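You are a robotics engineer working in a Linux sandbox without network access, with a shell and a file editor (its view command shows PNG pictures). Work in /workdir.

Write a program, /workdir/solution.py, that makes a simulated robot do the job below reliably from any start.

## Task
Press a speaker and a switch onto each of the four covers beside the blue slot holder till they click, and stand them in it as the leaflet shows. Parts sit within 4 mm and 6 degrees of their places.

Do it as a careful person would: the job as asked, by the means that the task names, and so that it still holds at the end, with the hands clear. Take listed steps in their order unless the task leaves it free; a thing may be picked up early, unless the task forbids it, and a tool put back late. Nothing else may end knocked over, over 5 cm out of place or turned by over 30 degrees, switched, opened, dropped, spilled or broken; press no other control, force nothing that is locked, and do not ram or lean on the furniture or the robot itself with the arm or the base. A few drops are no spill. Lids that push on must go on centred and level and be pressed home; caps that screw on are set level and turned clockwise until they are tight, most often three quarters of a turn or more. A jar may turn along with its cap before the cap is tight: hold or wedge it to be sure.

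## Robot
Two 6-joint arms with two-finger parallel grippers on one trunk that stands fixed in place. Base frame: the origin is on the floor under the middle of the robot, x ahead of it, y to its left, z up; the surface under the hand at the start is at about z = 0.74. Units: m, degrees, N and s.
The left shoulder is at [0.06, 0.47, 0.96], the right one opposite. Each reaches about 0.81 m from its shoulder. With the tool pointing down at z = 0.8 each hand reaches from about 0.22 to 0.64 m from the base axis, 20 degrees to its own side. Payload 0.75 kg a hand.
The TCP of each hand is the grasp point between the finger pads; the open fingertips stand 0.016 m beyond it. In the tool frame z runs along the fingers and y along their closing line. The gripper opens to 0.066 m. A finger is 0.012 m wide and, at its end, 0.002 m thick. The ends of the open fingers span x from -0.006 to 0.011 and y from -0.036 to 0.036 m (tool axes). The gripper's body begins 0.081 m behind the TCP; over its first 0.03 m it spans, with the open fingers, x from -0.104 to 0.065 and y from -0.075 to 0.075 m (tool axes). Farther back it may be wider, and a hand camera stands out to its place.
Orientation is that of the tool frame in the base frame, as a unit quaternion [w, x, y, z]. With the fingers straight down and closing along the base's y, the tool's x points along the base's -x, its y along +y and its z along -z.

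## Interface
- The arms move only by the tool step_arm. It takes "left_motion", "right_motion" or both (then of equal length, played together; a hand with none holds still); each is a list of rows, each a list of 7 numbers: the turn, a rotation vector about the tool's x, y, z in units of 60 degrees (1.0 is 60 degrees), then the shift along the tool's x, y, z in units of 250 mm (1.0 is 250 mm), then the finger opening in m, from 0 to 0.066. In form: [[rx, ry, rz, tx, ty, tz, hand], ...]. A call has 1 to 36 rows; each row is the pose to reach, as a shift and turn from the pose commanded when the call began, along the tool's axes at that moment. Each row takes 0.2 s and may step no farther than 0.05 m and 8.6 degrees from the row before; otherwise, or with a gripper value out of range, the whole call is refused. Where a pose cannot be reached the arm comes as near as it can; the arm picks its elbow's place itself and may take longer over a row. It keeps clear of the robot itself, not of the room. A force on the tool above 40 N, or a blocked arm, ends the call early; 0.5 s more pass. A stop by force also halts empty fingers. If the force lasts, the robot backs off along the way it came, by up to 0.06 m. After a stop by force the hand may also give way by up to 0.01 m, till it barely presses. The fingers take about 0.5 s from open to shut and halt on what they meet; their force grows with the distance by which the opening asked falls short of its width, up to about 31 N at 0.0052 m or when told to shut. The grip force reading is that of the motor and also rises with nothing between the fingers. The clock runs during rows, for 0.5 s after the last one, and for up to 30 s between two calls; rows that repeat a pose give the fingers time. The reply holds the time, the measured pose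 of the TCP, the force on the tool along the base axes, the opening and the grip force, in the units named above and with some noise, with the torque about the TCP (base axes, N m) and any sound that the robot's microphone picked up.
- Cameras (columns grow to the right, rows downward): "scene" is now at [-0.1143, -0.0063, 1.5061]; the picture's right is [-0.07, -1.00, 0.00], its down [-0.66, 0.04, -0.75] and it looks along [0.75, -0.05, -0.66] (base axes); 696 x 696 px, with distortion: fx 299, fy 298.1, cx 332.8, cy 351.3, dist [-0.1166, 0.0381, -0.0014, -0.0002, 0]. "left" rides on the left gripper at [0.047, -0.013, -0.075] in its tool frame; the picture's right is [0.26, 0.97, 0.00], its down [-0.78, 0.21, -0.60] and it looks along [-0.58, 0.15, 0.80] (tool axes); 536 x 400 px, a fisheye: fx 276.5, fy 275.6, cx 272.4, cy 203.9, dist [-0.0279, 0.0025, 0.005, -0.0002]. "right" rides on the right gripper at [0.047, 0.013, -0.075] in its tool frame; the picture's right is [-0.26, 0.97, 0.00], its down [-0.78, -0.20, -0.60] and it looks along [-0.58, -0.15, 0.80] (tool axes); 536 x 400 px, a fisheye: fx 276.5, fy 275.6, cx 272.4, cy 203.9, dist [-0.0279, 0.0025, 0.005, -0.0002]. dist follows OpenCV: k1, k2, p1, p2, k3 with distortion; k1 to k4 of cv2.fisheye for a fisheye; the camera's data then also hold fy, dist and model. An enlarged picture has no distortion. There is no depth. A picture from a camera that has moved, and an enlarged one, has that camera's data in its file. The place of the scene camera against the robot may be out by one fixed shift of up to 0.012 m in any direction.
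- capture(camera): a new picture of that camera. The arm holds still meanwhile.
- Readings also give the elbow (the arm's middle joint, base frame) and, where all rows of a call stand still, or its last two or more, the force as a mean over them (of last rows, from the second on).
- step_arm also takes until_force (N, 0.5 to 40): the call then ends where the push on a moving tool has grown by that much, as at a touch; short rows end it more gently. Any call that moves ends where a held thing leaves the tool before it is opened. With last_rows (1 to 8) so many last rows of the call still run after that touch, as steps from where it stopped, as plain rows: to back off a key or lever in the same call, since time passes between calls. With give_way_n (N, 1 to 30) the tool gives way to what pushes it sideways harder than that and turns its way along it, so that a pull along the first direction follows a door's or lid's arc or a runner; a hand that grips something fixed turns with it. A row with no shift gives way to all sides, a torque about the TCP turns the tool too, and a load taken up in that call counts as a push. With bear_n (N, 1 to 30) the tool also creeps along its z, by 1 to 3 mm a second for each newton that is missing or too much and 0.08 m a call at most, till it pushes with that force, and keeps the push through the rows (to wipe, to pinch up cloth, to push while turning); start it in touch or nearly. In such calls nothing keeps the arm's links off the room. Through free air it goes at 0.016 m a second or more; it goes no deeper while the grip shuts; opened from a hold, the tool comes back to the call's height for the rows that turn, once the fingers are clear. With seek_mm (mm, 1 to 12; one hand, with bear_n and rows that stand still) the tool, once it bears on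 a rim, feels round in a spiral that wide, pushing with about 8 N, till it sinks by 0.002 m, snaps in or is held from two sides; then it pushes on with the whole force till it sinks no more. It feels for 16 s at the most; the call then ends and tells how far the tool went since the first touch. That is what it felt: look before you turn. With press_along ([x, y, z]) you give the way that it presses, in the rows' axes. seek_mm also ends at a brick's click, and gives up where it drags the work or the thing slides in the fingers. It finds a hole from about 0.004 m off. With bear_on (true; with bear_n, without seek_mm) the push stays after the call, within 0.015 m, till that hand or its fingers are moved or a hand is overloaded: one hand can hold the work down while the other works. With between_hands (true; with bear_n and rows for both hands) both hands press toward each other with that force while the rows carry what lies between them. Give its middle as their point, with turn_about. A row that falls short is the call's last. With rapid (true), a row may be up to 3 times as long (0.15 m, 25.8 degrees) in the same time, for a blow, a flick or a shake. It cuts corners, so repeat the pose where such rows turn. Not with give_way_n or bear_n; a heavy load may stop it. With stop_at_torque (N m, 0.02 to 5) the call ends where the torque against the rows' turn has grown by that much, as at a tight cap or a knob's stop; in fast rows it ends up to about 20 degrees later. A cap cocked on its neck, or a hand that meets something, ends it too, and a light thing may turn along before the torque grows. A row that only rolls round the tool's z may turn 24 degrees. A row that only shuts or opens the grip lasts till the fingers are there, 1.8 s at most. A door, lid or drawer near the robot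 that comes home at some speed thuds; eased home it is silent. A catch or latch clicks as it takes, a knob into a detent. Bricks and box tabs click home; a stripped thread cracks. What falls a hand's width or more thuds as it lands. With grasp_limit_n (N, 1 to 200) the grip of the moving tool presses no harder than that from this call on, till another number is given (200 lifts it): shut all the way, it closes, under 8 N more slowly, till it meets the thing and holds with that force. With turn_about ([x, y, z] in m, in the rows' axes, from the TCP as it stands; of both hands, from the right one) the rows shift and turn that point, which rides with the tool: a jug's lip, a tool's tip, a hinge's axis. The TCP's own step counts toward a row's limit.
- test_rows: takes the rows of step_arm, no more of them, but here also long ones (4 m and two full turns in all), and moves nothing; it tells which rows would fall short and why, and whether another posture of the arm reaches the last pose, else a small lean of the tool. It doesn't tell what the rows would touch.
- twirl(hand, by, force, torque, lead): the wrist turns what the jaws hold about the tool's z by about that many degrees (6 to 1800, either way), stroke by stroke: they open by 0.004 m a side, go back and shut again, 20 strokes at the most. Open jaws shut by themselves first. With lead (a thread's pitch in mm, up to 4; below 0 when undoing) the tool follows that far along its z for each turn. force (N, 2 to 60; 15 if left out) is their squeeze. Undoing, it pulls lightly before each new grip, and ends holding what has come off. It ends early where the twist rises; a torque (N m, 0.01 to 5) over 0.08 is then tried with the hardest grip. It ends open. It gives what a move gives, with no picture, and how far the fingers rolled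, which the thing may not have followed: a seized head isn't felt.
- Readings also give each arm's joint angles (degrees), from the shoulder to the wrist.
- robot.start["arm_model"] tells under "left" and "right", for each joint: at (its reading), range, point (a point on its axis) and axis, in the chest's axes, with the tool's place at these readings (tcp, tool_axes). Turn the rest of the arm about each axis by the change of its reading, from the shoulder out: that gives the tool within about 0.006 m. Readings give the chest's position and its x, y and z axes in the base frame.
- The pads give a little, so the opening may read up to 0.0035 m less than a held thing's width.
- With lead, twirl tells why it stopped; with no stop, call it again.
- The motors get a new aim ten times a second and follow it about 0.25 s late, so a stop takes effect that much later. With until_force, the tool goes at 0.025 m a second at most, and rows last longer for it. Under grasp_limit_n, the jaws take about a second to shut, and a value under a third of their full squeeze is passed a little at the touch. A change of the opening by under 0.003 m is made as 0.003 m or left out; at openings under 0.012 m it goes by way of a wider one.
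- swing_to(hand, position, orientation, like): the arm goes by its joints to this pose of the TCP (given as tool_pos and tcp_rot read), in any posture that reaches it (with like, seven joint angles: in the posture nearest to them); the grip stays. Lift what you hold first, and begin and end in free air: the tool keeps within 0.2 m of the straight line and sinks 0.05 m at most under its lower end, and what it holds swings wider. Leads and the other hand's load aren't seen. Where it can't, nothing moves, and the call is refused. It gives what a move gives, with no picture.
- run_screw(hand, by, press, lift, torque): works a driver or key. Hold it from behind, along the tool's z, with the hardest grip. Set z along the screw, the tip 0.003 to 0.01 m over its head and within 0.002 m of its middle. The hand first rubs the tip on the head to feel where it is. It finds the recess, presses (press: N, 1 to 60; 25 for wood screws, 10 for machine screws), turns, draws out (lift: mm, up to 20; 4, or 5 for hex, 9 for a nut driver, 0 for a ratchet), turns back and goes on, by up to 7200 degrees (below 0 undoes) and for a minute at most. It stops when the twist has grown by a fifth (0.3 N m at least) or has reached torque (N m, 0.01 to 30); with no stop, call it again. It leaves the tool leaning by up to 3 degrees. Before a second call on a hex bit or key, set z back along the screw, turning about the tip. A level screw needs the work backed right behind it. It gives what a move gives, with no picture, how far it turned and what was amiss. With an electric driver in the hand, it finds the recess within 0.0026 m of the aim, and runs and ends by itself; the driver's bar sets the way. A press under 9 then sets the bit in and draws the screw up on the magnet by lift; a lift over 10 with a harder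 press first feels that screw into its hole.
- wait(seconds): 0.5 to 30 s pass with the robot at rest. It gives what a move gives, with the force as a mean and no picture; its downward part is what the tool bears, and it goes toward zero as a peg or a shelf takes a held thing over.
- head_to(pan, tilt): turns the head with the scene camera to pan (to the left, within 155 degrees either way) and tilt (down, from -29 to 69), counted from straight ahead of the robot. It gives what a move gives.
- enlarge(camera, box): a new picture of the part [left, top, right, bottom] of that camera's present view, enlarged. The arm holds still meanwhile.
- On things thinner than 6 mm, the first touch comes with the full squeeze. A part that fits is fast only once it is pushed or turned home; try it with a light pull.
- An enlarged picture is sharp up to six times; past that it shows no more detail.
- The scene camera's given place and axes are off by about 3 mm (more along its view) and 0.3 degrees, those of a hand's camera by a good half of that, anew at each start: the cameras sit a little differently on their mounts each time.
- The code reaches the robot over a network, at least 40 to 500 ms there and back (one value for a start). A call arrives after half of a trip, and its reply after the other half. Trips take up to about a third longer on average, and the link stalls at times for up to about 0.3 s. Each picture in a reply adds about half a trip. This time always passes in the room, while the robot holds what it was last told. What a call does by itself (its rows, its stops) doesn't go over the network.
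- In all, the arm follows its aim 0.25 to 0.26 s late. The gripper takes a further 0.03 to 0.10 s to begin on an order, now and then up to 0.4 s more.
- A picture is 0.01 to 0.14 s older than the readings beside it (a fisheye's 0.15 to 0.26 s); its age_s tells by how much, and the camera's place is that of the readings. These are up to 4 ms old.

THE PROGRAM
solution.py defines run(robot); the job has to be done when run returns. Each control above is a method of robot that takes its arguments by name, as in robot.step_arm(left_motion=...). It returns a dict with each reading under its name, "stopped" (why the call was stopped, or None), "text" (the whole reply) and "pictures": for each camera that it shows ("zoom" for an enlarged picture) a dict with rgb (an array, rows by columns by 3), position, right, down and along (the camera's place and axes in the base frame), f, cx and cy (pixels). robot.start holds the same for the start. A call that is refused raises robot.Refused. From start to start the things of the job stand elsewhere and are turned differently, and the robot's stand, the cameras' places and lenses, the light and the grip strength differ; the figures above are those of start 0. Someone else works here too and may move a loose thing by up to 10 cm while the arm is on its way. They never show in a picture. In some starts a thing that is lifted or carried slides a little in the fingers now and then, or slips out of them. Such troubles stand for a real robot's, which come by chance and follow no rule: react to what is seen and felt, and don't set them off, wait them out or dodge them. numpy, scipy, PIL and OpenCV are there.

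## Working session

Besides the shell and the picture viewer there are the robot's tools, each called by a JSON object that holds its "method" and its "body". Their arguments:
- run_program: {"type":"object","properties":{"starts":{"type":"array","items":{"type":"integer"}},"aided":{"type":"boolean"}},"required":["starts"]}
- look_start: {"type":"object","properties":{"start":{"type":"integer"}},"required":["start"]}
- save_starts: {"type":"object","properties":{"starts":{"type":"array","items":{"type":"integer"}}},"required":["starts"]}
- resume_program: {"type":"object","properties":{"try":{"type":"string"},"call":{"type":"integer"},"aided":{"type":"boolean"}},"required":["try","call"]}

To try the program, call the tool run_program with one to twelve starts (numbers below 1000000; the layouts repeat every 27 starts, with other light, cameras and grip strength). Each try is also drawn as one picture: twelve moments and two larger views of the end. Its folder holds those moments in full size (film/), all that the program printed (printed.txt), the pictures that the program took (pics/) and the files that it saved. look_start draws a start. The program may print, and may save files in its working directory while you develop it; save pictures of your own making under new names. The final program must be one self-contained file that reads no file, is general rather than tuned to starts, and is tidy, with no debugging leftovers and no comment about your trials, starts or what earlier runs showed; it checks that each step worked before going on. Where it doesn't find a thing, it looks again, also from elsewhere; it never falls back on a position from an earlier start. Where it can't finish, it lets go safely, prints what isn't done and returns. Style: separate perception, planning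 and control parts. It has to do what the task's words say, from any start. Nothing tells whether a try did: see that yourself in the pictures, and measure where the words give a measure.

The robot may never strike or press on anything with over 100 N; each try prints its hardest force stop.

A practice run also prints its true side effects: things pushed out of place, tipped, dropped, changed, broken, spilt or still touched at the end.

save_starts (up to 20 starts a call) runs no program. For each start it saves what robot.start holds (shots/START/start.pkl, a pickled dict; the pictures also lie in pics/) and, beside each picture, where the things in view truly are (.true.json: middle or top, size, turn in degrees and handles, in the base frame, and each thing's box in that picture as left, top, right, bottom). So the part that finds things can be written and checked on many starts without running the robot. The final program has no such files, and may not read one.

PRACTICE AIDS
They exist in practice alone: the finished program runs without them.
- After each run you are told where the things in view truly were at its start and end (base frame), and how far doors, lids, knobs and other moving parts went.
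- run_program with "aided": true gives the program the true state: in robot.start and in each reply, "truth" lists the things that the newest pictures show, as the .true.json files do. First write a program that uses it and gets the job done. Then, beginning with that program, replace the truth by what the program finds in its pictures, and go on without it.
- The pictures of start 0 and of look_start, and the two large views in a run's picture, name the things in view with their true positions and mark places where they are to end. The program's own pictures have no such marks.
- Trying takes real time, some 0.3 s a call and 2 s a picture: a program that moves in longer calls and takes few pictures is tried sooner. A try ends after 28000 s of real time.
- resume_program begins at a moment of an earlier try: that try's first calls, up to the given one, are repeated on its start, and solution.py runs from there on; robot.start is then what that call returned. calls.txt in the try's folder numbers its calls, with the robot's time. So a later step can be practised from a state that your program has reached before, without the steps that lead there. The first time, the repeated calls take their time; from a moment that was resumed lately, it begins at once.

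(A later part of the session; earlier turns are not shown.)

View /tmp/m.png

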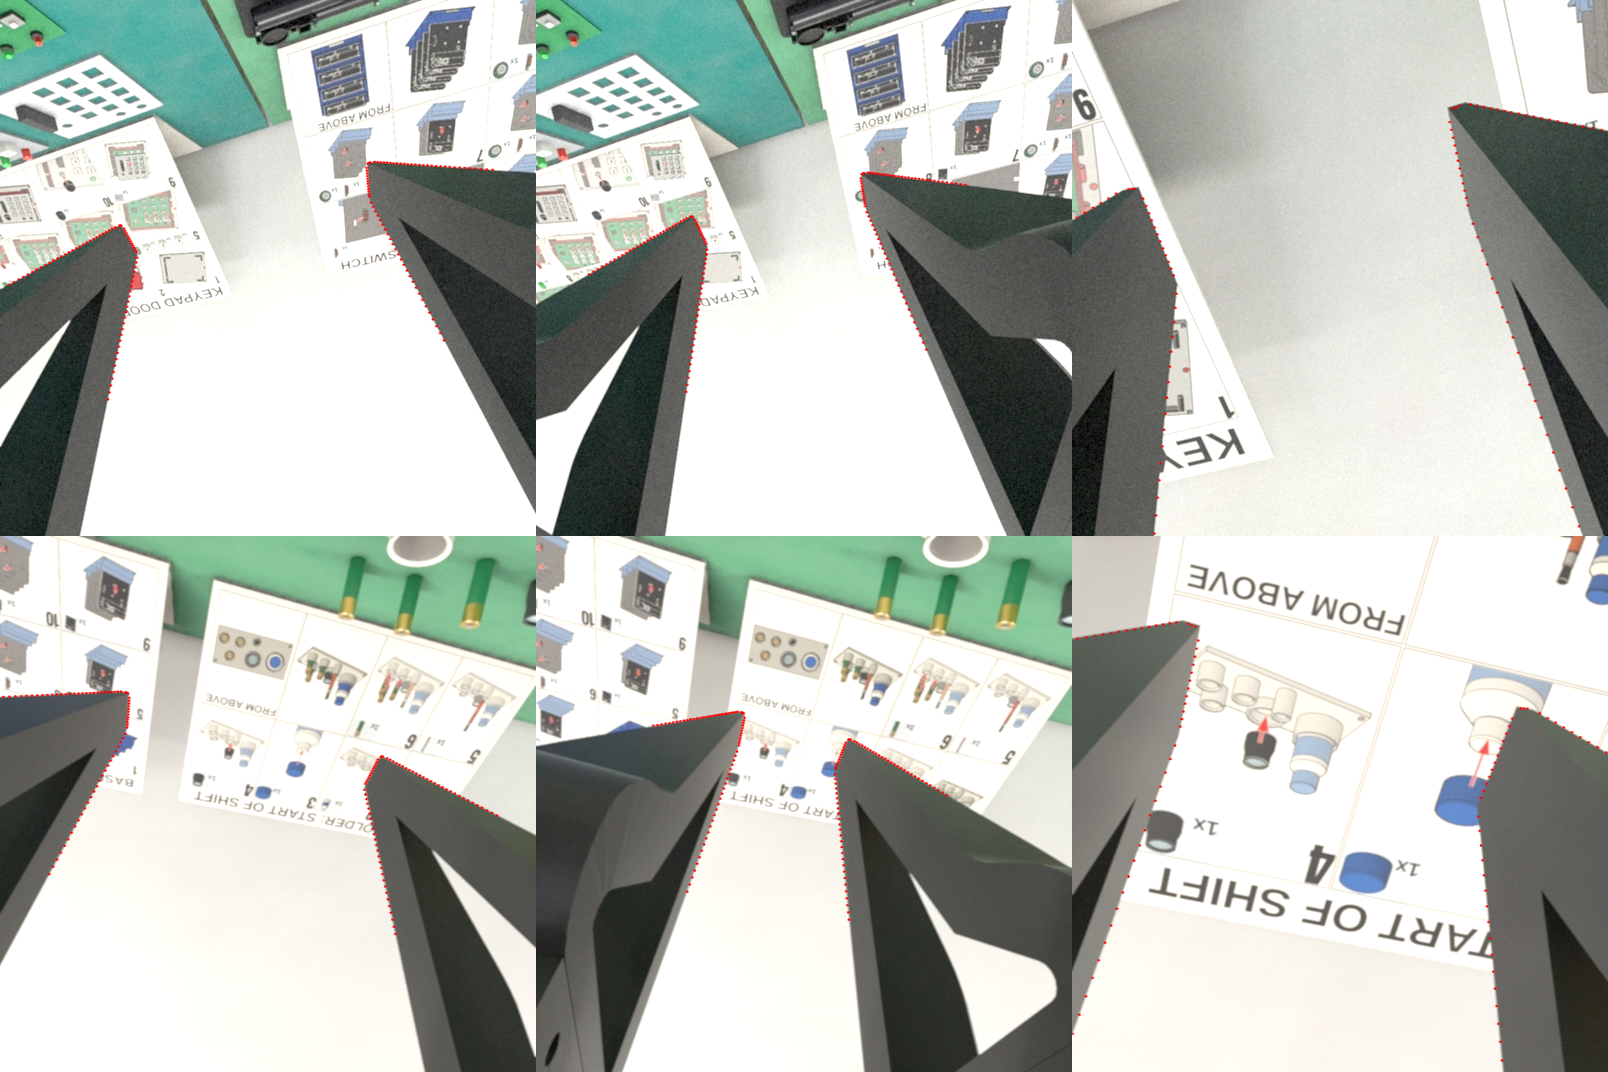

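```bash
cd /workdir; ls; ls src dev runs; cat src/a_geometry.py src/b_vision.py src/c_models.py
```

```text
dev
pics
runs
shots
solution.py
src
start0
dev:
arm.py
base.py
cal1.pkl
cal1.py
cal2.py
cal3.pkl
cal3.py
cal4.py
covT.pkl
ctl0.py
e1.py
e2.py
e3.py
e4.py
e5.py
geo.py
kin.py
lib.py
m1.py
mont.py
vis.py
x1.py
x2.py

runs:
002_start0
003_start0
004_start0
005_start1
005_start2
005_start3
005_start4
006_start0
006_start27
006_start54
006_start81
007_start0
007_start27
007_start54
007_start81
008_start0
008_start1
008_start2
008_start27
008_start3
008_start4
009_start1
009_start4

src:
a_geometry.py
b_vision.py
c_models.py
"""Fits a speaker and a switch to each of four covers and stands the covers in the slot holder."""
import itertools

import cv2
import numpy as np
from scipy.ndimage import gaussian_filter1d, map_coordinates
from scipy.optimize import least_squares

# ======================================================================================
# Geometry. Lengths are in mm and angles in degrees; a pose is a 4 x 4 matrix.
# ======================================================================================

TABLE = 740.0
SIDES = ("left", "right")


def rot(vector):
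    return cv2.Rodrigues(np.radians(np.asarray(vector, float)))[0]


def rotvec(R):
    R = R[:3, :3]
    w = np.array([R[2, 1] - R[1, 2], R[0, 2] - R[2, 0], R[1, 0] - R[0, 1]]) / 2
    s, c = np.linalg.norm(w), (np.trace(R) - 1) / 2
    if c < -0.99:
        return np.degrees(cv2.Rodrigues(np.ascontiguousarray(R))[0].ravel())
    return np.degrees(w * (np.arctan2(s, c) / s if s > 1e-12 else 1.0))


def pose(R=None, p=(0, 0, 0)):
    T = np.eye(4)
    if R is not None:
        T[:3, :3] = R[:3, :3]
    T[:3, 3] = p
    return T


def shift(x=0.0, y=0.0, z=0.0):
    return pose(None, (x, y, z))


def turn(x=0.0, y=0.0, z=0.0):
    return pose(rot((x, y, z)))


def step(x):
    return pose(rot(x[3:6]), x[:3])


def unstep(T):
    return np.r_[T[:3, 3], rotvec(T)]


def inv(T):
    return pose(T[:3, :3].T, -T[:3, :3].T @ T[:3, 3])


def apply(T, points):
    return np.asarray(points, float) @ T[:3, :3].T + T[:3, 3]


def blend(A, B, t):
    return pose(A[:3, :3] @ rot(t * rotvec(inv(A) @ B)), (1 - t) * A[:3, 3] + t * B[:3, 3])


def gap(A, B):
    """Distance and angle between two poses."""
    return np.linalg.norm(A[:3, 3] - B[:3, 3]), np.linalg.norm(rotvec(inv(A) @ B))


def unit(v):
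    return v / (np.linalg.norm(v, axis=-1, keepdims=True) + 1e-12)


def square_up(M):
    u, _, vt = np.linalg.svd(np.asarray(M, float))
    return u @ vt


def flat(x, y, yaw, z=TABLE):
    return shift(x, y, z) @ turn(z=yaw)


def yaw_of(T):
    return np.degrees(np.arctan2(T[1, 0], T[0, 0]))


def wrap(angle):
    return (angle + 180.0) % 360.0 - 180.0


def from_quaternion(q):
    q = unit(np.asarray(q, float))
    return rot(unit(q[1:]) * 2 * np.degrees(np.arctan2(np.linalg.norm(q[1:]), q[0])))


def to_quaternion(T):
    v = np.radians(rotvec(T))
    half = np.linalg.norm(v) / 2
    return [float(np.cos(half))] + [float(a) for a in unit(v) * np.sin(half)]


DOWN = turn(y=180)


def aim(p, yaw=0.0, lean=0.0):
    """Tool pose at p, fingers down, turned by yaw and leaning so that the fingers point ahead."""
    return shift(*p) @ turn(z=yaw) @ turn(y=-lean) @ DOWN


class Chain:
    """Kinematics of one six-joint arm."""
    USED = [0, 1, 3, 4, 5, 6]

    def __init__(self, model, chest):
        chest = 1000 * np.asarray(chest, float)
        self.at = np.array(model["at"], float)[self.USED]
        self.limits = np.array(model["range"], float)[self.USED]
        self.points = 1000 * np.array(model["point"], float)[self.USED] + chest
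        self.axes = unit(np.array(model["axis"], float)[self.USED])
        self.tool = pose(square_up(np.array(model["tool_axes"]).T), 1000 * np.array(model["tcp"]) + chest)

    def joints(self, q):
        """The tool's pose, and each joint's axis and a point on it."""
        T, axes, points = np.eye(4), [], []
        for axis, point, angle in zip(self.axes, self.points, q - self.at):
            axes.append(T[:3, :3] @ axis)
            points.append(apply(T, point))
            R = rot(axis * angle)
            T = T @ pose(R, point - R @ point)
        return T @ self.tool, np.array(axes), np.array(points)

    def forward(self, q):
        return self.joints(q)[0]

    def jacobian(self, q):
        T, axes, points = self.joints(q)
        return T, np.vstack([np.radians(np.cross(axes, T[:3, 3] - points)).T, axes.T])

    def inverse(self, target, q):
        """Joint angles for a pose, nearest to q; None where it is out of reach."""
        q = np.array(q, float)
        for _ in range(40):
            T, J = self.jacobian(q)
            error = np.r_[target[:3, 3] - T[:3, 3], rotvec(target[:3, :3] @ T[:3, :3].T)]
            if np.abs(error).max() < 1e-3:
                return q
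            change = np.linalg.solve(J.T @ J + 1e-4 * np.eye(6), J.T @ error)
            q += change * min(1.0, 20 / np.abs(change).max())
        return None

    def room(self, q):
        """Degrees left to the nearest joint limit."""
        return np.minimum(q - self.limits[:, 0], self.limits[:, 1] - q).min()


# ======================================================================================
# Perception, part 1: cameras and the fitting of edge models to pictures.
# ======================================================================================

class View:
    """A picture with its lens and the pose T of its camera."""

    def __init__(self, data):
        self.rgb = np.asarray(data["rgb"], np.float32)[..., :3]
        self.f = np.array([data["f"], data.get("fy", data["f"])], float)
        self.c = np.array([data["cx"], data["cy"]], float) - 0.5
        self.lens = data.get("model")
        self.dist = np.array(data.get("dist", []), float)
        axes = square_up(np.array([data["right"], data["down"], data["along"]]).T)
        self.T = pose(axes, 1000 * np.array(data["position"], float))
        self.screens = []

    @property
    def eye(self):
        return self.T[:3, 3]

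    def pixels(self, points):
        X = apply(inv(self.T), points)
        if self.lens == "fisheye":
            r = np.hypot(X[..., 0], X[..., 1]) + 1e-9
            t = np.arctan2(r, X[..., 2])
            xy = X[..., :2] * (t * np.polyval(np.r_[self.dist[::-1], 1], t * t) / r)[..., None]
        else:
            xy = X[..., :2] / np.maximum(X[..., 2:], 0.1)
            if self.dist.any():
                k1, k2, p1, p2, k3 = self.dist
                x, y = xy[..., 0], xy[..., 1]
                r2 = x * x + y * y
                g = 1 + r2 * (k1 + r2 * (k2 + r2 * k3))
                xy = np.stack([x * g + 2 * p1 * x * y + p2 * (r2 + 2 * x * x),
                               y * g + p1 * (r2 + 2 * y * y) + 2 * p2 * x * y], -1)
        return xy * self.f + self.c

    def rays(self, pixels):
        """Directions through the pixels of a picture without distortion."""
        xy = (np.asarray(pixels, float) - self.c) / self.f
        return unit(np.concatenate([xy, np.ones_like(xy[..., :1])], -1)) @ self.T[:3, :3].T

    def on_level(self, pixels, z):
        rays = self.rays(pixels)
        return self.eye + rays * (z - self.eye[2]) / rays[..., 2:]

    def shows(self, points, border=3):
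        """Which points lie in the picture with none of the screens before them."""
        uv = self.pixels(points)
        seen = ((uv > border) & (uv < np.array(self.rgb.shape[1::-1]) - 1 - border)).all(-1)
        seen &= apply(inv(self.T), points)[..., 2] > 5
        for screen in self.screens:
            seen &= ~screen.hides(self.eye, points)
        return seen

    def colours(self, pixels):
        return np.stack([sample(self.rgb[..., k], pixels) for k in range(3)], -1)

    def rectified(self, T, xs, ys):
        """The picture as it lies on the xy plane of the pose T."""
        grid = np.stack(np.broadcast_arrays(xs[None, :], ys[:, None], 0.0), -1)
        uv = self.pixels(apply(T, grid)).astype(np.float32)
        return cv2.remap(self.rgb, uv[..., 0], uv[..., 1], cv2.INTER_LINEAR)


def sample(image, pixels):
    return map_coordinates(image, [pixels[..., 1], pixels[..., 0]], order=1, mode="nearest")


class Solid:
    """A convex body: all points with normals . point <= offsets."""

    def __init__(self, normals, offsets):
        self.normals, self.offsets = np.asarray(normals, float), np.asarray(offsets, float)

    @staticmethod
    def box(low, high):
        return Solid(np.vstack([np.eye(3), -np.eye(3)]), np.r_[high, -np.asarray(low, float)])

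    @staticmethod
    def disc(centre, radius, z0, z1):
        normals = circle((0, 0, 0), 1.0, 16)[0]
        return Solid(np.vstack([normals, [0, 0, 1], [0, 0, -1]]), np.r_[normals[:, :2] @ centre + radius, z1, -z0])

    def placed(self, T):
        normals = self.normals @ T[:3, :3].T
        return Solid(normals, self.offsets + normals @ T[:3, 3])

    def grown(self, by):
        return Solid(self.normals, self.offsets + by * np.linalg.norm(self.normals, axis=1))

    def distance(self, points):
        return ((points @ self.normals.T - self.offsets) / np.linalg.norm(self.normals, axis=1)).max(-1)

    def span(self, eye, directions):
        """Where the rays enter and leave the body, in lengths of their directions."""
        speed = directions @ self.normals.T
        t = (self.offsets - self.normals @ eye) / np.where(np.abs(speed) < 1e-9, 1e-9, speed)
        return np.where(speed <= -1e-9, t, 0).max(-1), np.where(speed > -1e-9, t, 1e9).min(-1)

    def hides(self, eye, points):
        enter, leave = self.span(eye, points - eye)
        return enter < np.minimum(leave, 1)


def segment(a, b, spacing):
    a, b = np.asarray(a, float), np.asarray(b, float)
    n = max(1, round(np.linalg.norm(b - a) / spacing))
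    return a + (b - a) * ((np.arange(n) + 0.5) / n)[:, None], np.tile(unit(b - a), (n, 1))


def circle(centre, radius, n, start=0.0, end=360.0):
    a = np.radians(start + (end - start) * (np.arange(n) + 0.5) / n)
    return (centre + radius * np.c_[np.cos(a), np.sin(a), 0 * a],
            np.c_[-np.sin(a), np.cos(a), 0 * a] * np.sign(end - start))


def join(parts):
    return tuple(np.vstack(column) for column in zip(*parts))


def greenness(rgb):
    return rgb[..., 1:2] - rgb[..., 0:1]


def brightness(rgb):
    return rgb.mean(-1, keepdims=True)


def colour(rgb):
    return rgb / np.sqrt(3)


def find_edges(view, points, tangents, reach, channel=colour, polarity=0, least=4.0):
    """Looks across each model edge for the strongest step in the picture.

    Polarity +1 asks for a rise toward the outside of an outline that runs anticlockwise.
    Gives the pixels found, the directions across the edges, and the steps (0 where none).
    """
    uv = view.pixels(points)
    along = unit(view.pixels(points + 0.05 * tangents) - uv)
    across = np.c_[-along[:, 1], along[:, 0]]
    offsets = np.arange(-reach - 3, reach + 3.01, 0.5)
    lines = uv[:, None] + offsets[:, None] * across[:, None]
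    profile = channel(np.mean([view.colours(lines + s * along[:, None]) for s in (-1.3, 0, 1.3)], 0))
    slope = 2 * gaussian_filter1d(profile, 2, axis=1, order=1, mode="nearest")
    slope = polarity * slope[..., 0] if polarity else np.linalg.norm(slope, axis=-1)
    peaks = (slope[:, 6:-6] >= slope[:, 5:-7]) & (slope[:, 6:-6] >= slope[:, 7:-5])
    merit = np.sqrt(np.maximum(slope[:, 6:-6], 0)) * peaks * (1 - 0.6 * (offsets[6:-6] / reach) ** 2)
    rows, best = np.arange(len(uv)), merit.argmax(1) + 6
    a, b, c = (slope[rows, best + k] for k in (-1, 0, 1))
    found = offsets[best] + 0.25 * np.clip((a - c) / np.minimum(a - 2 * b + c, -1e-9), -1, 1)
    return uv + found[:, None] * across, across, b * (merit.max(1) > 0) * (b > least)


class Matches:
    """Edges of a model at the pose T, matched to one view.

    A model is a function of the eye's place that gives groups of
    (points, tangents, channel, polarity, least step), all in the model's frame.
    """

    def __init__(self, view, model, T, reach):
        self.view, self.looked = view, 0
        found = [(np.zeros((0, 3)), np.zeros((0, 2)), np.zeros((0, 2)))]
        for points, tangents, *how in model(apply(inv(T), view.eye)):
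            seen = view.shows(apply(T, points))
            if seen.any():
                pixels, across, steps = find_edges(view, apply(T, points[seen]), tangents[seen] @ T[:3, :3].T,
                                                   reach, *how)
                found.append((points[seen][steps > 0], pixels[steps > 0], across[steps > 0]))
                self.looked += seen.sum()
        self.points, self.pixels, self.across = join(found)

    def errors(self, T):
        return ((self.view.pixels(apply(T, self.points)) - self.pixels) * self.across).sum(1)


class Fit:
    """The pose T that brings a model's edges onto those in the views.

    `slack` tells how far the pose may lie from the guess, in mm along and degrees about the
    model's axes; `reaches` are the widths of the searches, in pixels.
    """

    def __init__(self, views, model, guess, slack, reaches, close=0.7):
        slack = np.asarray(slack, float)
        x = np.zeros(6)
        for reach in reaches:
            matches = [Matches(view, model, guess @ step(x * slack), reach) for view in views]

            def errors(x):
                T = guess @ step(x * slack)
                return np.concatenate([m.errors(T) for m in matches])

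            scale = max(0.3, reach / 5)
            for _ in range(5):
                e = errors(x)
                J = np.stack([(errors(x + 1e-3 * d) - e) * 1e3 for d in np.eye(6)], 1)
                weights = 1 / (scale ** 2 + e ** 2) / 4
                normal = J.T @ (J * weights[:, None]) + np.eye(6)
                x = x - np.linalg.solve(normal, J.T @ (e * weights) + x)
        self.T = guess @ step(x * slack)
        self.matches = matches
        self.hits = int((np.abs(errors(x)) < close).sum())
        self.share = self.hits / max(1, sum(m.looked for m in matches))
        self.doubt = np.sqrt(np.diag(np.linalg.inv(normal))) * slack


# ======================================================================================
# Perception, part 2: the shapes of the things.
# ======================================================================================

# Cover: origin under the middle of the plate, y toward the battery end, z toward the parts.
COVER_HALF = np.array([62.5, 75.0])
PLATE = 1.8
COVER_BLOCKS = [Solid.box((-58, 29, 0), (53, 48, 18.5)), Solid.box((-58, 48, 0), (54, 69.5, 18.5))]


def rounded_outline(half, radius, spacing):
    parts = []
    for k, corner in enumerate([(1, 1), (-1, 1), (-1, -1), (1, -1)]):
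        centre, out = np.r_[(half - radius) * corner, 0], turn(z=90 * k)[:3, 1]
        following = np.r_[(half - radius) * (-corner[1], corner[0]), 0]
        parts += [circle(centre, radius, 2, 90 * k, 90 * k + 90),
                  segment(centre + radius * out, following + radius * out, spacing)]
    return join(parts)


def window(centre, half, spacing):
    corners = [np.r_[centre + np.array(half) * c, 0] for c in [(1, 1), (1, -1), (-1, -1), (-1, 1)]]
    return join([segment(0.85 * a + 0.15 * b, 0.15 * a + 0.85 * b, spacing)
                 for a, b in zip(corners, corners[1:] + corners[:1])])


COVER_OUTLINE = join([rounded_outline(COVER_HALF, 9.0, 3.0),
                      window((45.1, -7.9), (2.1, 5.4), 2.0), window((-36.1, 20.9), (4.3, 3.4), 2.0)])


def lying_cover(eye):
    points, tangents = COVER_OUTLINE[0] + (0, 0, PLATE), COVER_OUTLINE[1]
    seen = ~np.any([block.hides(eye, points) for block in COVER_BLOCKS], 0)
    return [(points[seen], tangents[seen], greenness, 1, 3.0)]
```

```bash
cd /workdir; cat dev/lib.py dev/ctl0.py dev/x2.py dev/cal3.py dev/cal4.py
```

```text
import pickle,glob,json,sys,os,time
for _f in sorted(glob.glob('/workdir/src/*.py')): exec(compile(open(_f).read(),_f,'exec'))
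np.set_printoptions(precision=2,suppress=True,linewidth=220)
def plot(series,w=400,h=300,title=''):
    im=np.full((h,w,3),255,np.uint8); X=np.concatenate([s[0] for s in series]);Y=np.concatenate([s[1] for s in series])
    x0,x1,y0,y1=X.min(),X.max()+1e-9,Y.min(),Y.max()+1e-9
    for k,(x,y) in enumerate(series):
        P=np.c_[10+(np.array(x)-x0)/(x1-x0)*(w-20),h-10-(np.array(y)-y0)/(y1-y0)*(h-35)].astype(np.int32); c=[(200,0,0),(0,130,0),(0,0,220),(0,0,0),(200,120,0),(150,0,150)][k%6]
        cv2.polylines(im,[P],False,c,1,cv2.LINE_AA)
        for p in P: cv2.circle(im,tuple(p),2,c,-1)
    cv2.putText(im,'%s x %.2f..%.2f y %.2f..%.2f'%(title,x0,x1,y0,y1),(5,15),0,0.45,(0,0,0)); return im
def save(ims,cols=3,f='/tmp/m.png',size=None):
    if size: ims=[cv2.resize(i,(size,i.shape[0]*size//i.shape[1]),interpolation=cv2.INTER_AREA) for i in ims]
    h=max(i.shape[0] for i in ims); w=max(i.shape[1] for i in ims); cols=min(cols,len(ims))
    W=np.zeros((h*((len(ims)+cols-1)//cols),w*cols,3),np.uint8)
    for k,i in enumerate(ims): W[k//cols*h:k//cols*h+i.shape[0],k%cols*w:k%cols*w+i.shape[1]]=i
    cv2.imwrite(f,W[:,:,::-1])
def bright(rgb,g=1.8): return (255*np.clip(rgb/255.*g,0,1)**.7).astype(np.uint8)
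def dots(im,pts,col=(255,0,0),scale=1,r=10):
    for p in pts:
        if np.all(abs(p)<3000): cv2.circle(im,tuple(int(x) for x in ((p+.5)*scale-.5)*16),r,col,-1,cv2.LINE_AA,4)
    return im
def picture(f):
    d=json.load(open(f[:-4]+'.json')); d['rgb']=cv2.imread(f)[:,:,::-1].copy(); return d
import pickle,os
np.set_printoptions(precision=2,suppress=True,linewidth=200)
def startno(): return int(os.getcwd().split('start')[-1])
class Arm:
    def __init__(s,robot,h,log):
        s.robot=robot; s.h=h; s.chain=Chain(robot.start['arm_model'][h],robot.start['chest position']); s.log=log
        s.read(robot.start); s.opening=66.; s.cmd=s.chain.forward(s.q); s.c=s.q.copy()
        s.bias=np.array([0,-.4,0,0,-.6,0]); s.slack=np.array([.15,1.25,.42,.08,.1,.05])
    def read(s,r):
        h=s.h; s.r=r; s.T=pose(from_quaternion(r[h+'_tcp_rot']),1000*np.array(r[h+'_tool_pos'])); qr=np.array(r[h+'_joint angles'])[Chain.USED]
        T,J=s.chain.jacobian(qr); w=np.array([10,10,10,12,12,12])
        e=np.r_[s.T[:3,3]-T[:3,3],rotvec(s.T[:3,:3]@T[:3,:3].T)]
        s.q=qr+np.linalg.lstsq(np.vstack([J*w[:,None],np.eye(6)*25]),np.r_[e*w,np.zeros(6)],rcond=None)[0]
        s.F=np.array(r.get(h+'_mean force',r[h+'_ft_force']))
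    def swing(s,T,like=None):
        kw={} if like is None else dict(like=[float(a) for a in np.insert(like,2,0)])
        r=s.robot.swing_to(hand=s.h,position=[float(a) for a in T[:3,3]/1000],orientation=to_quaternion(T),**kw); s.read(r); s.cmd=T; s.c=s.chain.inverse(T,s.q)
        s.rec('swing'); return r
    def rec(s,tag,**k): s.log.append(dict(tag=tag,h=s.h,q=s.q.copy(),c=s.c.copy(),T=s.T,cmd=s.cmd,F=s.F,r={a:b for a,b in s.r.items() if a!='pictures'},**k))
    def play(s,C,tag='play',**kw):
        Ts=[s.chain.forward(c) for c in C]; I=inv(s.cmd)
        rows=[[float(a) for a in np.r_[rotvec(I@T)/60,(I@T)[:3,3]/250,s.opening/1000]] for T in Ts]
        if not any(k in kw for k in('bear_n','give_way_n','until_force')): kw['rapid']=True
        r=s.robot.step_arm(**{s.h+'_motion':rows},**kw); s.read(r); s.cmd=Ts[-1]; s.c=np.array(C[-1]); s.rec(tag,C=np.array(C),kw=kw); return r
    def go(s,T,v=50,w=15,wig=1.5,hold=1,tag='go',**kw):
        T0=s.chain.forward(s.q); d,a=gap(T0,T); n=int(np.ceil(max(d/v,a/w,1e-3)))
        ts=list(np.arange(1,n+1)/n)
        if d/n>8 or a/n>3: ts=ts[:-1]+[1-.35/n,1-.08/n,1]
        q=s.q; side=np.zeros(6); C=[]
        for t in ts:
            q1=s.chain.inverse(blend(T0,T,t),q); dq=q1-q; q=q1
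            side=np.where(abs(dq)>.02,np.sign(dq),side); C.append(q+s.bias+side*s.slack)
        W=np.array([0,0,0,0,0,wig]); last=C.pop()
        C+=[last+W*(-1)**(hold-i) *-1 for i in range(hold+1)]+[q+s.bias+W,q+s.bias]
        r=s.play(C,tag,**kw); s.log[-1].update(goal=q,side=side); return r
def run(robot):
    log=[]
    try: go(robot,log)
    finally: pickle.dump((robot.start['arm_model'],log),open('log.pkl','wb'))
def go(robot,log):
    A={h:Arm(robot,h,log) for h in SIDES}; L,R=A['left'],A['right']; job=startno()%27
    L.swing(aim([330,280,950])); R.swing(aim([330,-280,950]))
    for a in (L,R): a.bias=np.array([0,-1.4,-.4,0,0,0])
    def both(D,tag,n=1):
        kw={}
        for a,d in zip((L,R),D):
            T=pose(a.cmd,a.cmd[:3,3]+d); kw[a.h+'_motion']=[[0.,0.,0.]+[float(x) for x in a.cmd[:3,:3].T@d/250]+[.066]]*n; a.cmd=T
        r=robot.step_arm(**kw)
        for a in (L,R): a.read(r); a.c=a.chain.inverse(a.cmd,a.c); a.rec(tag)
    if job==1:
        L.go(aim([400,130,830])); R.go(aim([380,-130,830]))
        rad=[unit(np.r_[(a.T[:2,3]-a.chain.points[0][:2]),0]) for a in (L,R)]; tan=[np.cross([0,0,1],r) for r in rad]; up=[np.array([0,0,1.])]*2
        for tag,V,st in(('tan',tan,.25),('rad',rad,.4),('up',up,1.2)):
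            for sg in [1]*20+[-1]*28+[1]*8: both([v*sg*st for v in V],tag)
    if job==4:
        for a,P in((L,[255,-30]),(R,[480,-100])):
            a.opening=0
            for mode in range(3):
                a.go(aim(P+[790])); a.go(aim(P+[762])); c0=a.c.copy(); T0=a.cmd; J=a.chain.jacobian(a.q)[1]; J[3:]=0
                tau=np.degrees(J[:3].T@[0,0,-1.])/1000
                d=[np.linalg.solve(a.chain.jacobian(a.q)[1],[0,0,-1,0,0,0]),np.array([0,.11,0,0,0,0]),tau*.2][mode]
                for z in list(range(4,44,4))+[30,20,10,0]:
                    c=c0+d*z; r=a.play([c,c,c],'press%d'%mode)
                    if r['stopped']: a.cmd=a.T; a.c=a.q; break
                    if np.linalg.norm(a.F)>30: break
                a.play([a.chain.inverse(shift(z=30)@a.cmd,a.c)]*2,'up')
                a.swing(aim(P+[830]))
            a.swing(aim([330,280*(1 if a is L else -1),950]))
exec(open('dev/lib.py').read())
COV=[(399,-56,-87),(402,-232,-159),(603,-55,-84),(626,-212,-93)]
def group(covs):
    def model(eye):
        G=[]
        for T in covs:
            P,Tn,*how=lying_cover(apply(inv(T),eye))[0]; G.append((apply(T,P),Tn@T[:3,:3].T))
        return [(*join(G),*how)]
    return model
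def coarse(v,model):
    P,Tn=model(v.eye)[0][:2]; P=P[::2];Tn=Tn[::2]; N=np.c_[Tn[:,1],-Tn[:,0],Tn[:,2]]*5; g=np.clip(cv2.GaussianBlur(greenness(v.rgb)[...,0],(0,0),2),0,20); T0=v.T; best=(-1e9,)
    for r in itertools.product(np.arange(-6,6.1,1.5),repeat=3):
        v.T=T0@turn(*r); s=(sample(g,v.pixels(P+N))-sample(g,v.pixels(P-N))).sum()
        if s>best[0]: best=(s,v.T)
    v.T=best[1]
out={}
for run in('008_start0','008_start27'):
    am,log=pickle.load(open('runs/%s/log.pkl'%run,'rb')); S=[l for l in log if l['tag']=='go' and 'pics' in l]; covs=[flat(*c) for c in COV]
    for l in S:
        l['v']=[View(p) for p in l['pics']]; l['Tv']=l['v'][0].T; v=l['v'][0]; coarse(v,group(covs))
        F=Fit([v],group(covs),np.eye(4),[50]*3+[5]*3,(10,8,5,3,2)); v.T=inv(F.T)@v.T; l['v'][1].T=v.T.copy()
    for it in range(3):
        M=[[(k,j,c,Matches(v,lying_cover,T,2)) for c,T in enumerate(covs)] for k,l in enumerate(S) for j,v in enumerate(l['v'])]
        def f(x):
            cs=[T@flat(*x[3*c:3*c+3],0) for c,T in enumerate(covs)]; R=[np.array([[*T[:2,3],yaw_of(T)] for T in cs]).ravel()-np.ravel(COV)]
            for ms in M:
                k,j=ms[0][:2]; v=ms[0][3].view; D=v.T@step(x[12+12*k+6*j:18+12*k+6*j])@inv(v.T)
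                R+=[m.errors(D@cs[c]) for _,_,c,m in ms]
            return np.concatenate(R)
        x=np.zeros(12+12*len(S)); 
        from scipy.sparse import lil_matrix
        n=[sum(len(m.points) for *_,m in ms) for ms in M]; sp=lil_matrix((12+sum(n),len(x))); sp[:,:12]=1; o=12
        for i,a in enumerate(n): sp[o:o+a,12+6*i:18+6*i]=1; o+=a
        from scipy.optimize._numdiff import approx_derivative
        for _ in range(3):
            e=f(x); J=approx_derivative(f,x,method='2-point',abs_step=1e-4,sparsity=sp).toarray(); w=1/(.09+e*e); x-=np.linalg.solve(J.T@(J*w[:,None])+1e-3*np.eye(len(x)),J.T@(e*w))
        covs=[T@flat(*x[3*c:3*c+3],0) for c,T in enumerate(covs)]
        for k,l in enumerate(S):
            for j,v in enumerate(l['v']): v.T=v.T@inv(step(x[12+12*k+6*j:18+12*k+6*j]))
    for k,l in enumerate(S): print(l['h'],n[2*k:2*k+2],unstep(inv(l['v'][1].T)@l['v'][0].T))
    out[run]=(am,[dict(h=l['h'],q=l['q'],T=[v.T for v in l['v']],Tv=l['Tv'],Tr=l['T']) for l in S])
pickle.dump(out,open('dev/cal3.pkl','wb'))
exec(open('dev/lib.py').read())
out=pickle.load(open('dev/cal3.pkl','rb')); res={}
for h in SIDES:
    D=[(Chain(am[h],[0,0,.96]),[s for s in S if s['h']==h]) for am,S in out.values()]
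    M0=[np.mean([inv(s['Tr'])@s['Tv'] for s in S],0) for K,S in D]; M0=[pose(square_up(M[:3,:3]),M[:3,3]) for M in M0]; print(M0[0].round(4).tolist())
    def f(x):
        return np.array([unstep(inv(s['T'][0])@step(x[6:12])@K.forward(s['q']+x[:6])@step(x[12+6*k:18+6*k])@M0[k])*[1,1,1,4,4,4] for k,(K,S) in enumerate(D) for s in S])
    x=least_squares(lambda x:np.r_[f(x).ravel(),x/np.r_[[3]*6,[10]*3,[1]*3,[3]*3,[.2]*3,[3]*3,[.2]*3]*.6],np.zeros(24),loss='soft_l1').x
    print(h,x[:6],x[6:12],x[12:18],x[18:],np.median(abs(f(x)),0))
    for k,run in enumerate(out): res[run,h]=step(x[12+6*k:18+6*k])@M0[k]
# fingers
G0=dict(x1=6,x2=-6,z=16,g=0,t=1.4,dz=0,ax=.3,ay=.4,bx=-.3,by=.1,cx=.3,cy=.1); names=list(G0)
def finger(g,o,s):
    g=dict(zip(names,g)); y=o/2+g['g']; P1=np.array([g['x1'],y,g['z']]); P2=np.array([g['x2'],y,g['z']]); P0=P1+[0,g['t'],g['dz']]
    L=[(P0,np.array([g['ax'],g['ay'],-1]),np.arange(1,30,1.)),(P1,P2-P1,np.linspace(.1,.9,12)),(P2,np.array([g['bx'],g['by'],-1]),np.arange(1,40,1.5)),(P1,P0-P1,np.array([.3,.5,.7]))]
    P=np.vstack([p+t[:,None]*d for p,d,t in L])*[1,s,1]; Tn=np.vstack([np.tile(unit(d)*sg,(len(t),1)) for (p,d,t),sg in zip(L,(-1,1,1,-1))])*[1,s,1]*s
    return P,Tn
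V=[]
for i,run in enumerate(out):
    am,log=pickle.load(open('runs/%s/log.pkl'%run,'rb'))
    for l in log:
        if l['tag']=='play' and 'pics' in l and l['r'][l['h']+'_opening']>.02:
            for p in l['pics']: V.append((View(p),(run,l['h']),l['r'][l['h']+'_opening']*1000))
keys=list(res); g=np.array([G0[k] for k in names],float); X=np.zeros((4,6))
def cam(key,X): return step(X[keys.index(key)])@res[key]
for reach in (16,16,12,8,5,3,2,2):
    E=[]
    for v,key,o in V:
        v.T=cam(key,X)
        for s in(1,-1):
            P,Tn=finger(g,o,s); ok=v.shows(P); e,n,b=find_edges(v,P,Tn,reach*(2 if v.f[0]>1000 else 1),brightness,POL:=1,12); E.append((v,key,o,s,e,n,ok&(b>0)))
    def f(x):
        R=[]
        for v,key,o,s,e,n,ok in E:
            v.T=cam(key,x[12:].reshape(4,6)); R.append(((v.pixels(finger(x[:12],o,s)[0][ok])-e[ok])*n[ok]).sum(1))
        return np.concatenate(R)
    w=1/np.tile([.5,.5,1,.15,.15,.15],4)
    x=np.r_[g,X.ravel()]
    for _ in range(6):
        e=f(x); J=np.stack([(f(x+1e-4*d)-e)*1e4 for d in np.eye(36)],1); ww=1/((reach/4)**2+e*e)/10; Pp=np.r_[np.ones(12)*.1,w*w]; x0=np.r_[g,np.zeros(24)]
        x-=np.linalg.solve(J.T@(J*ww[:,None])+np.diag(Pp),J.T@(e*ww)+Pp*(x-x0))
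    g=x[:12]; X=x[12:].reshape(4,6); print(reach,len(e),np.median(abs(e)).round(2),g)
print(dict(zip(names,g.round(3)))); print(X)
ims=[]
for v,key,o in [V[i] for i in(0,2,5,6,10,11)]:
    v.T=cam(key,X); im=bright(v.rgb,1.3)
    for s in(1,-1): dots(im,v.pixels(finger(g,o,s)[0]))
    ims.append(im)
save(ims)
```

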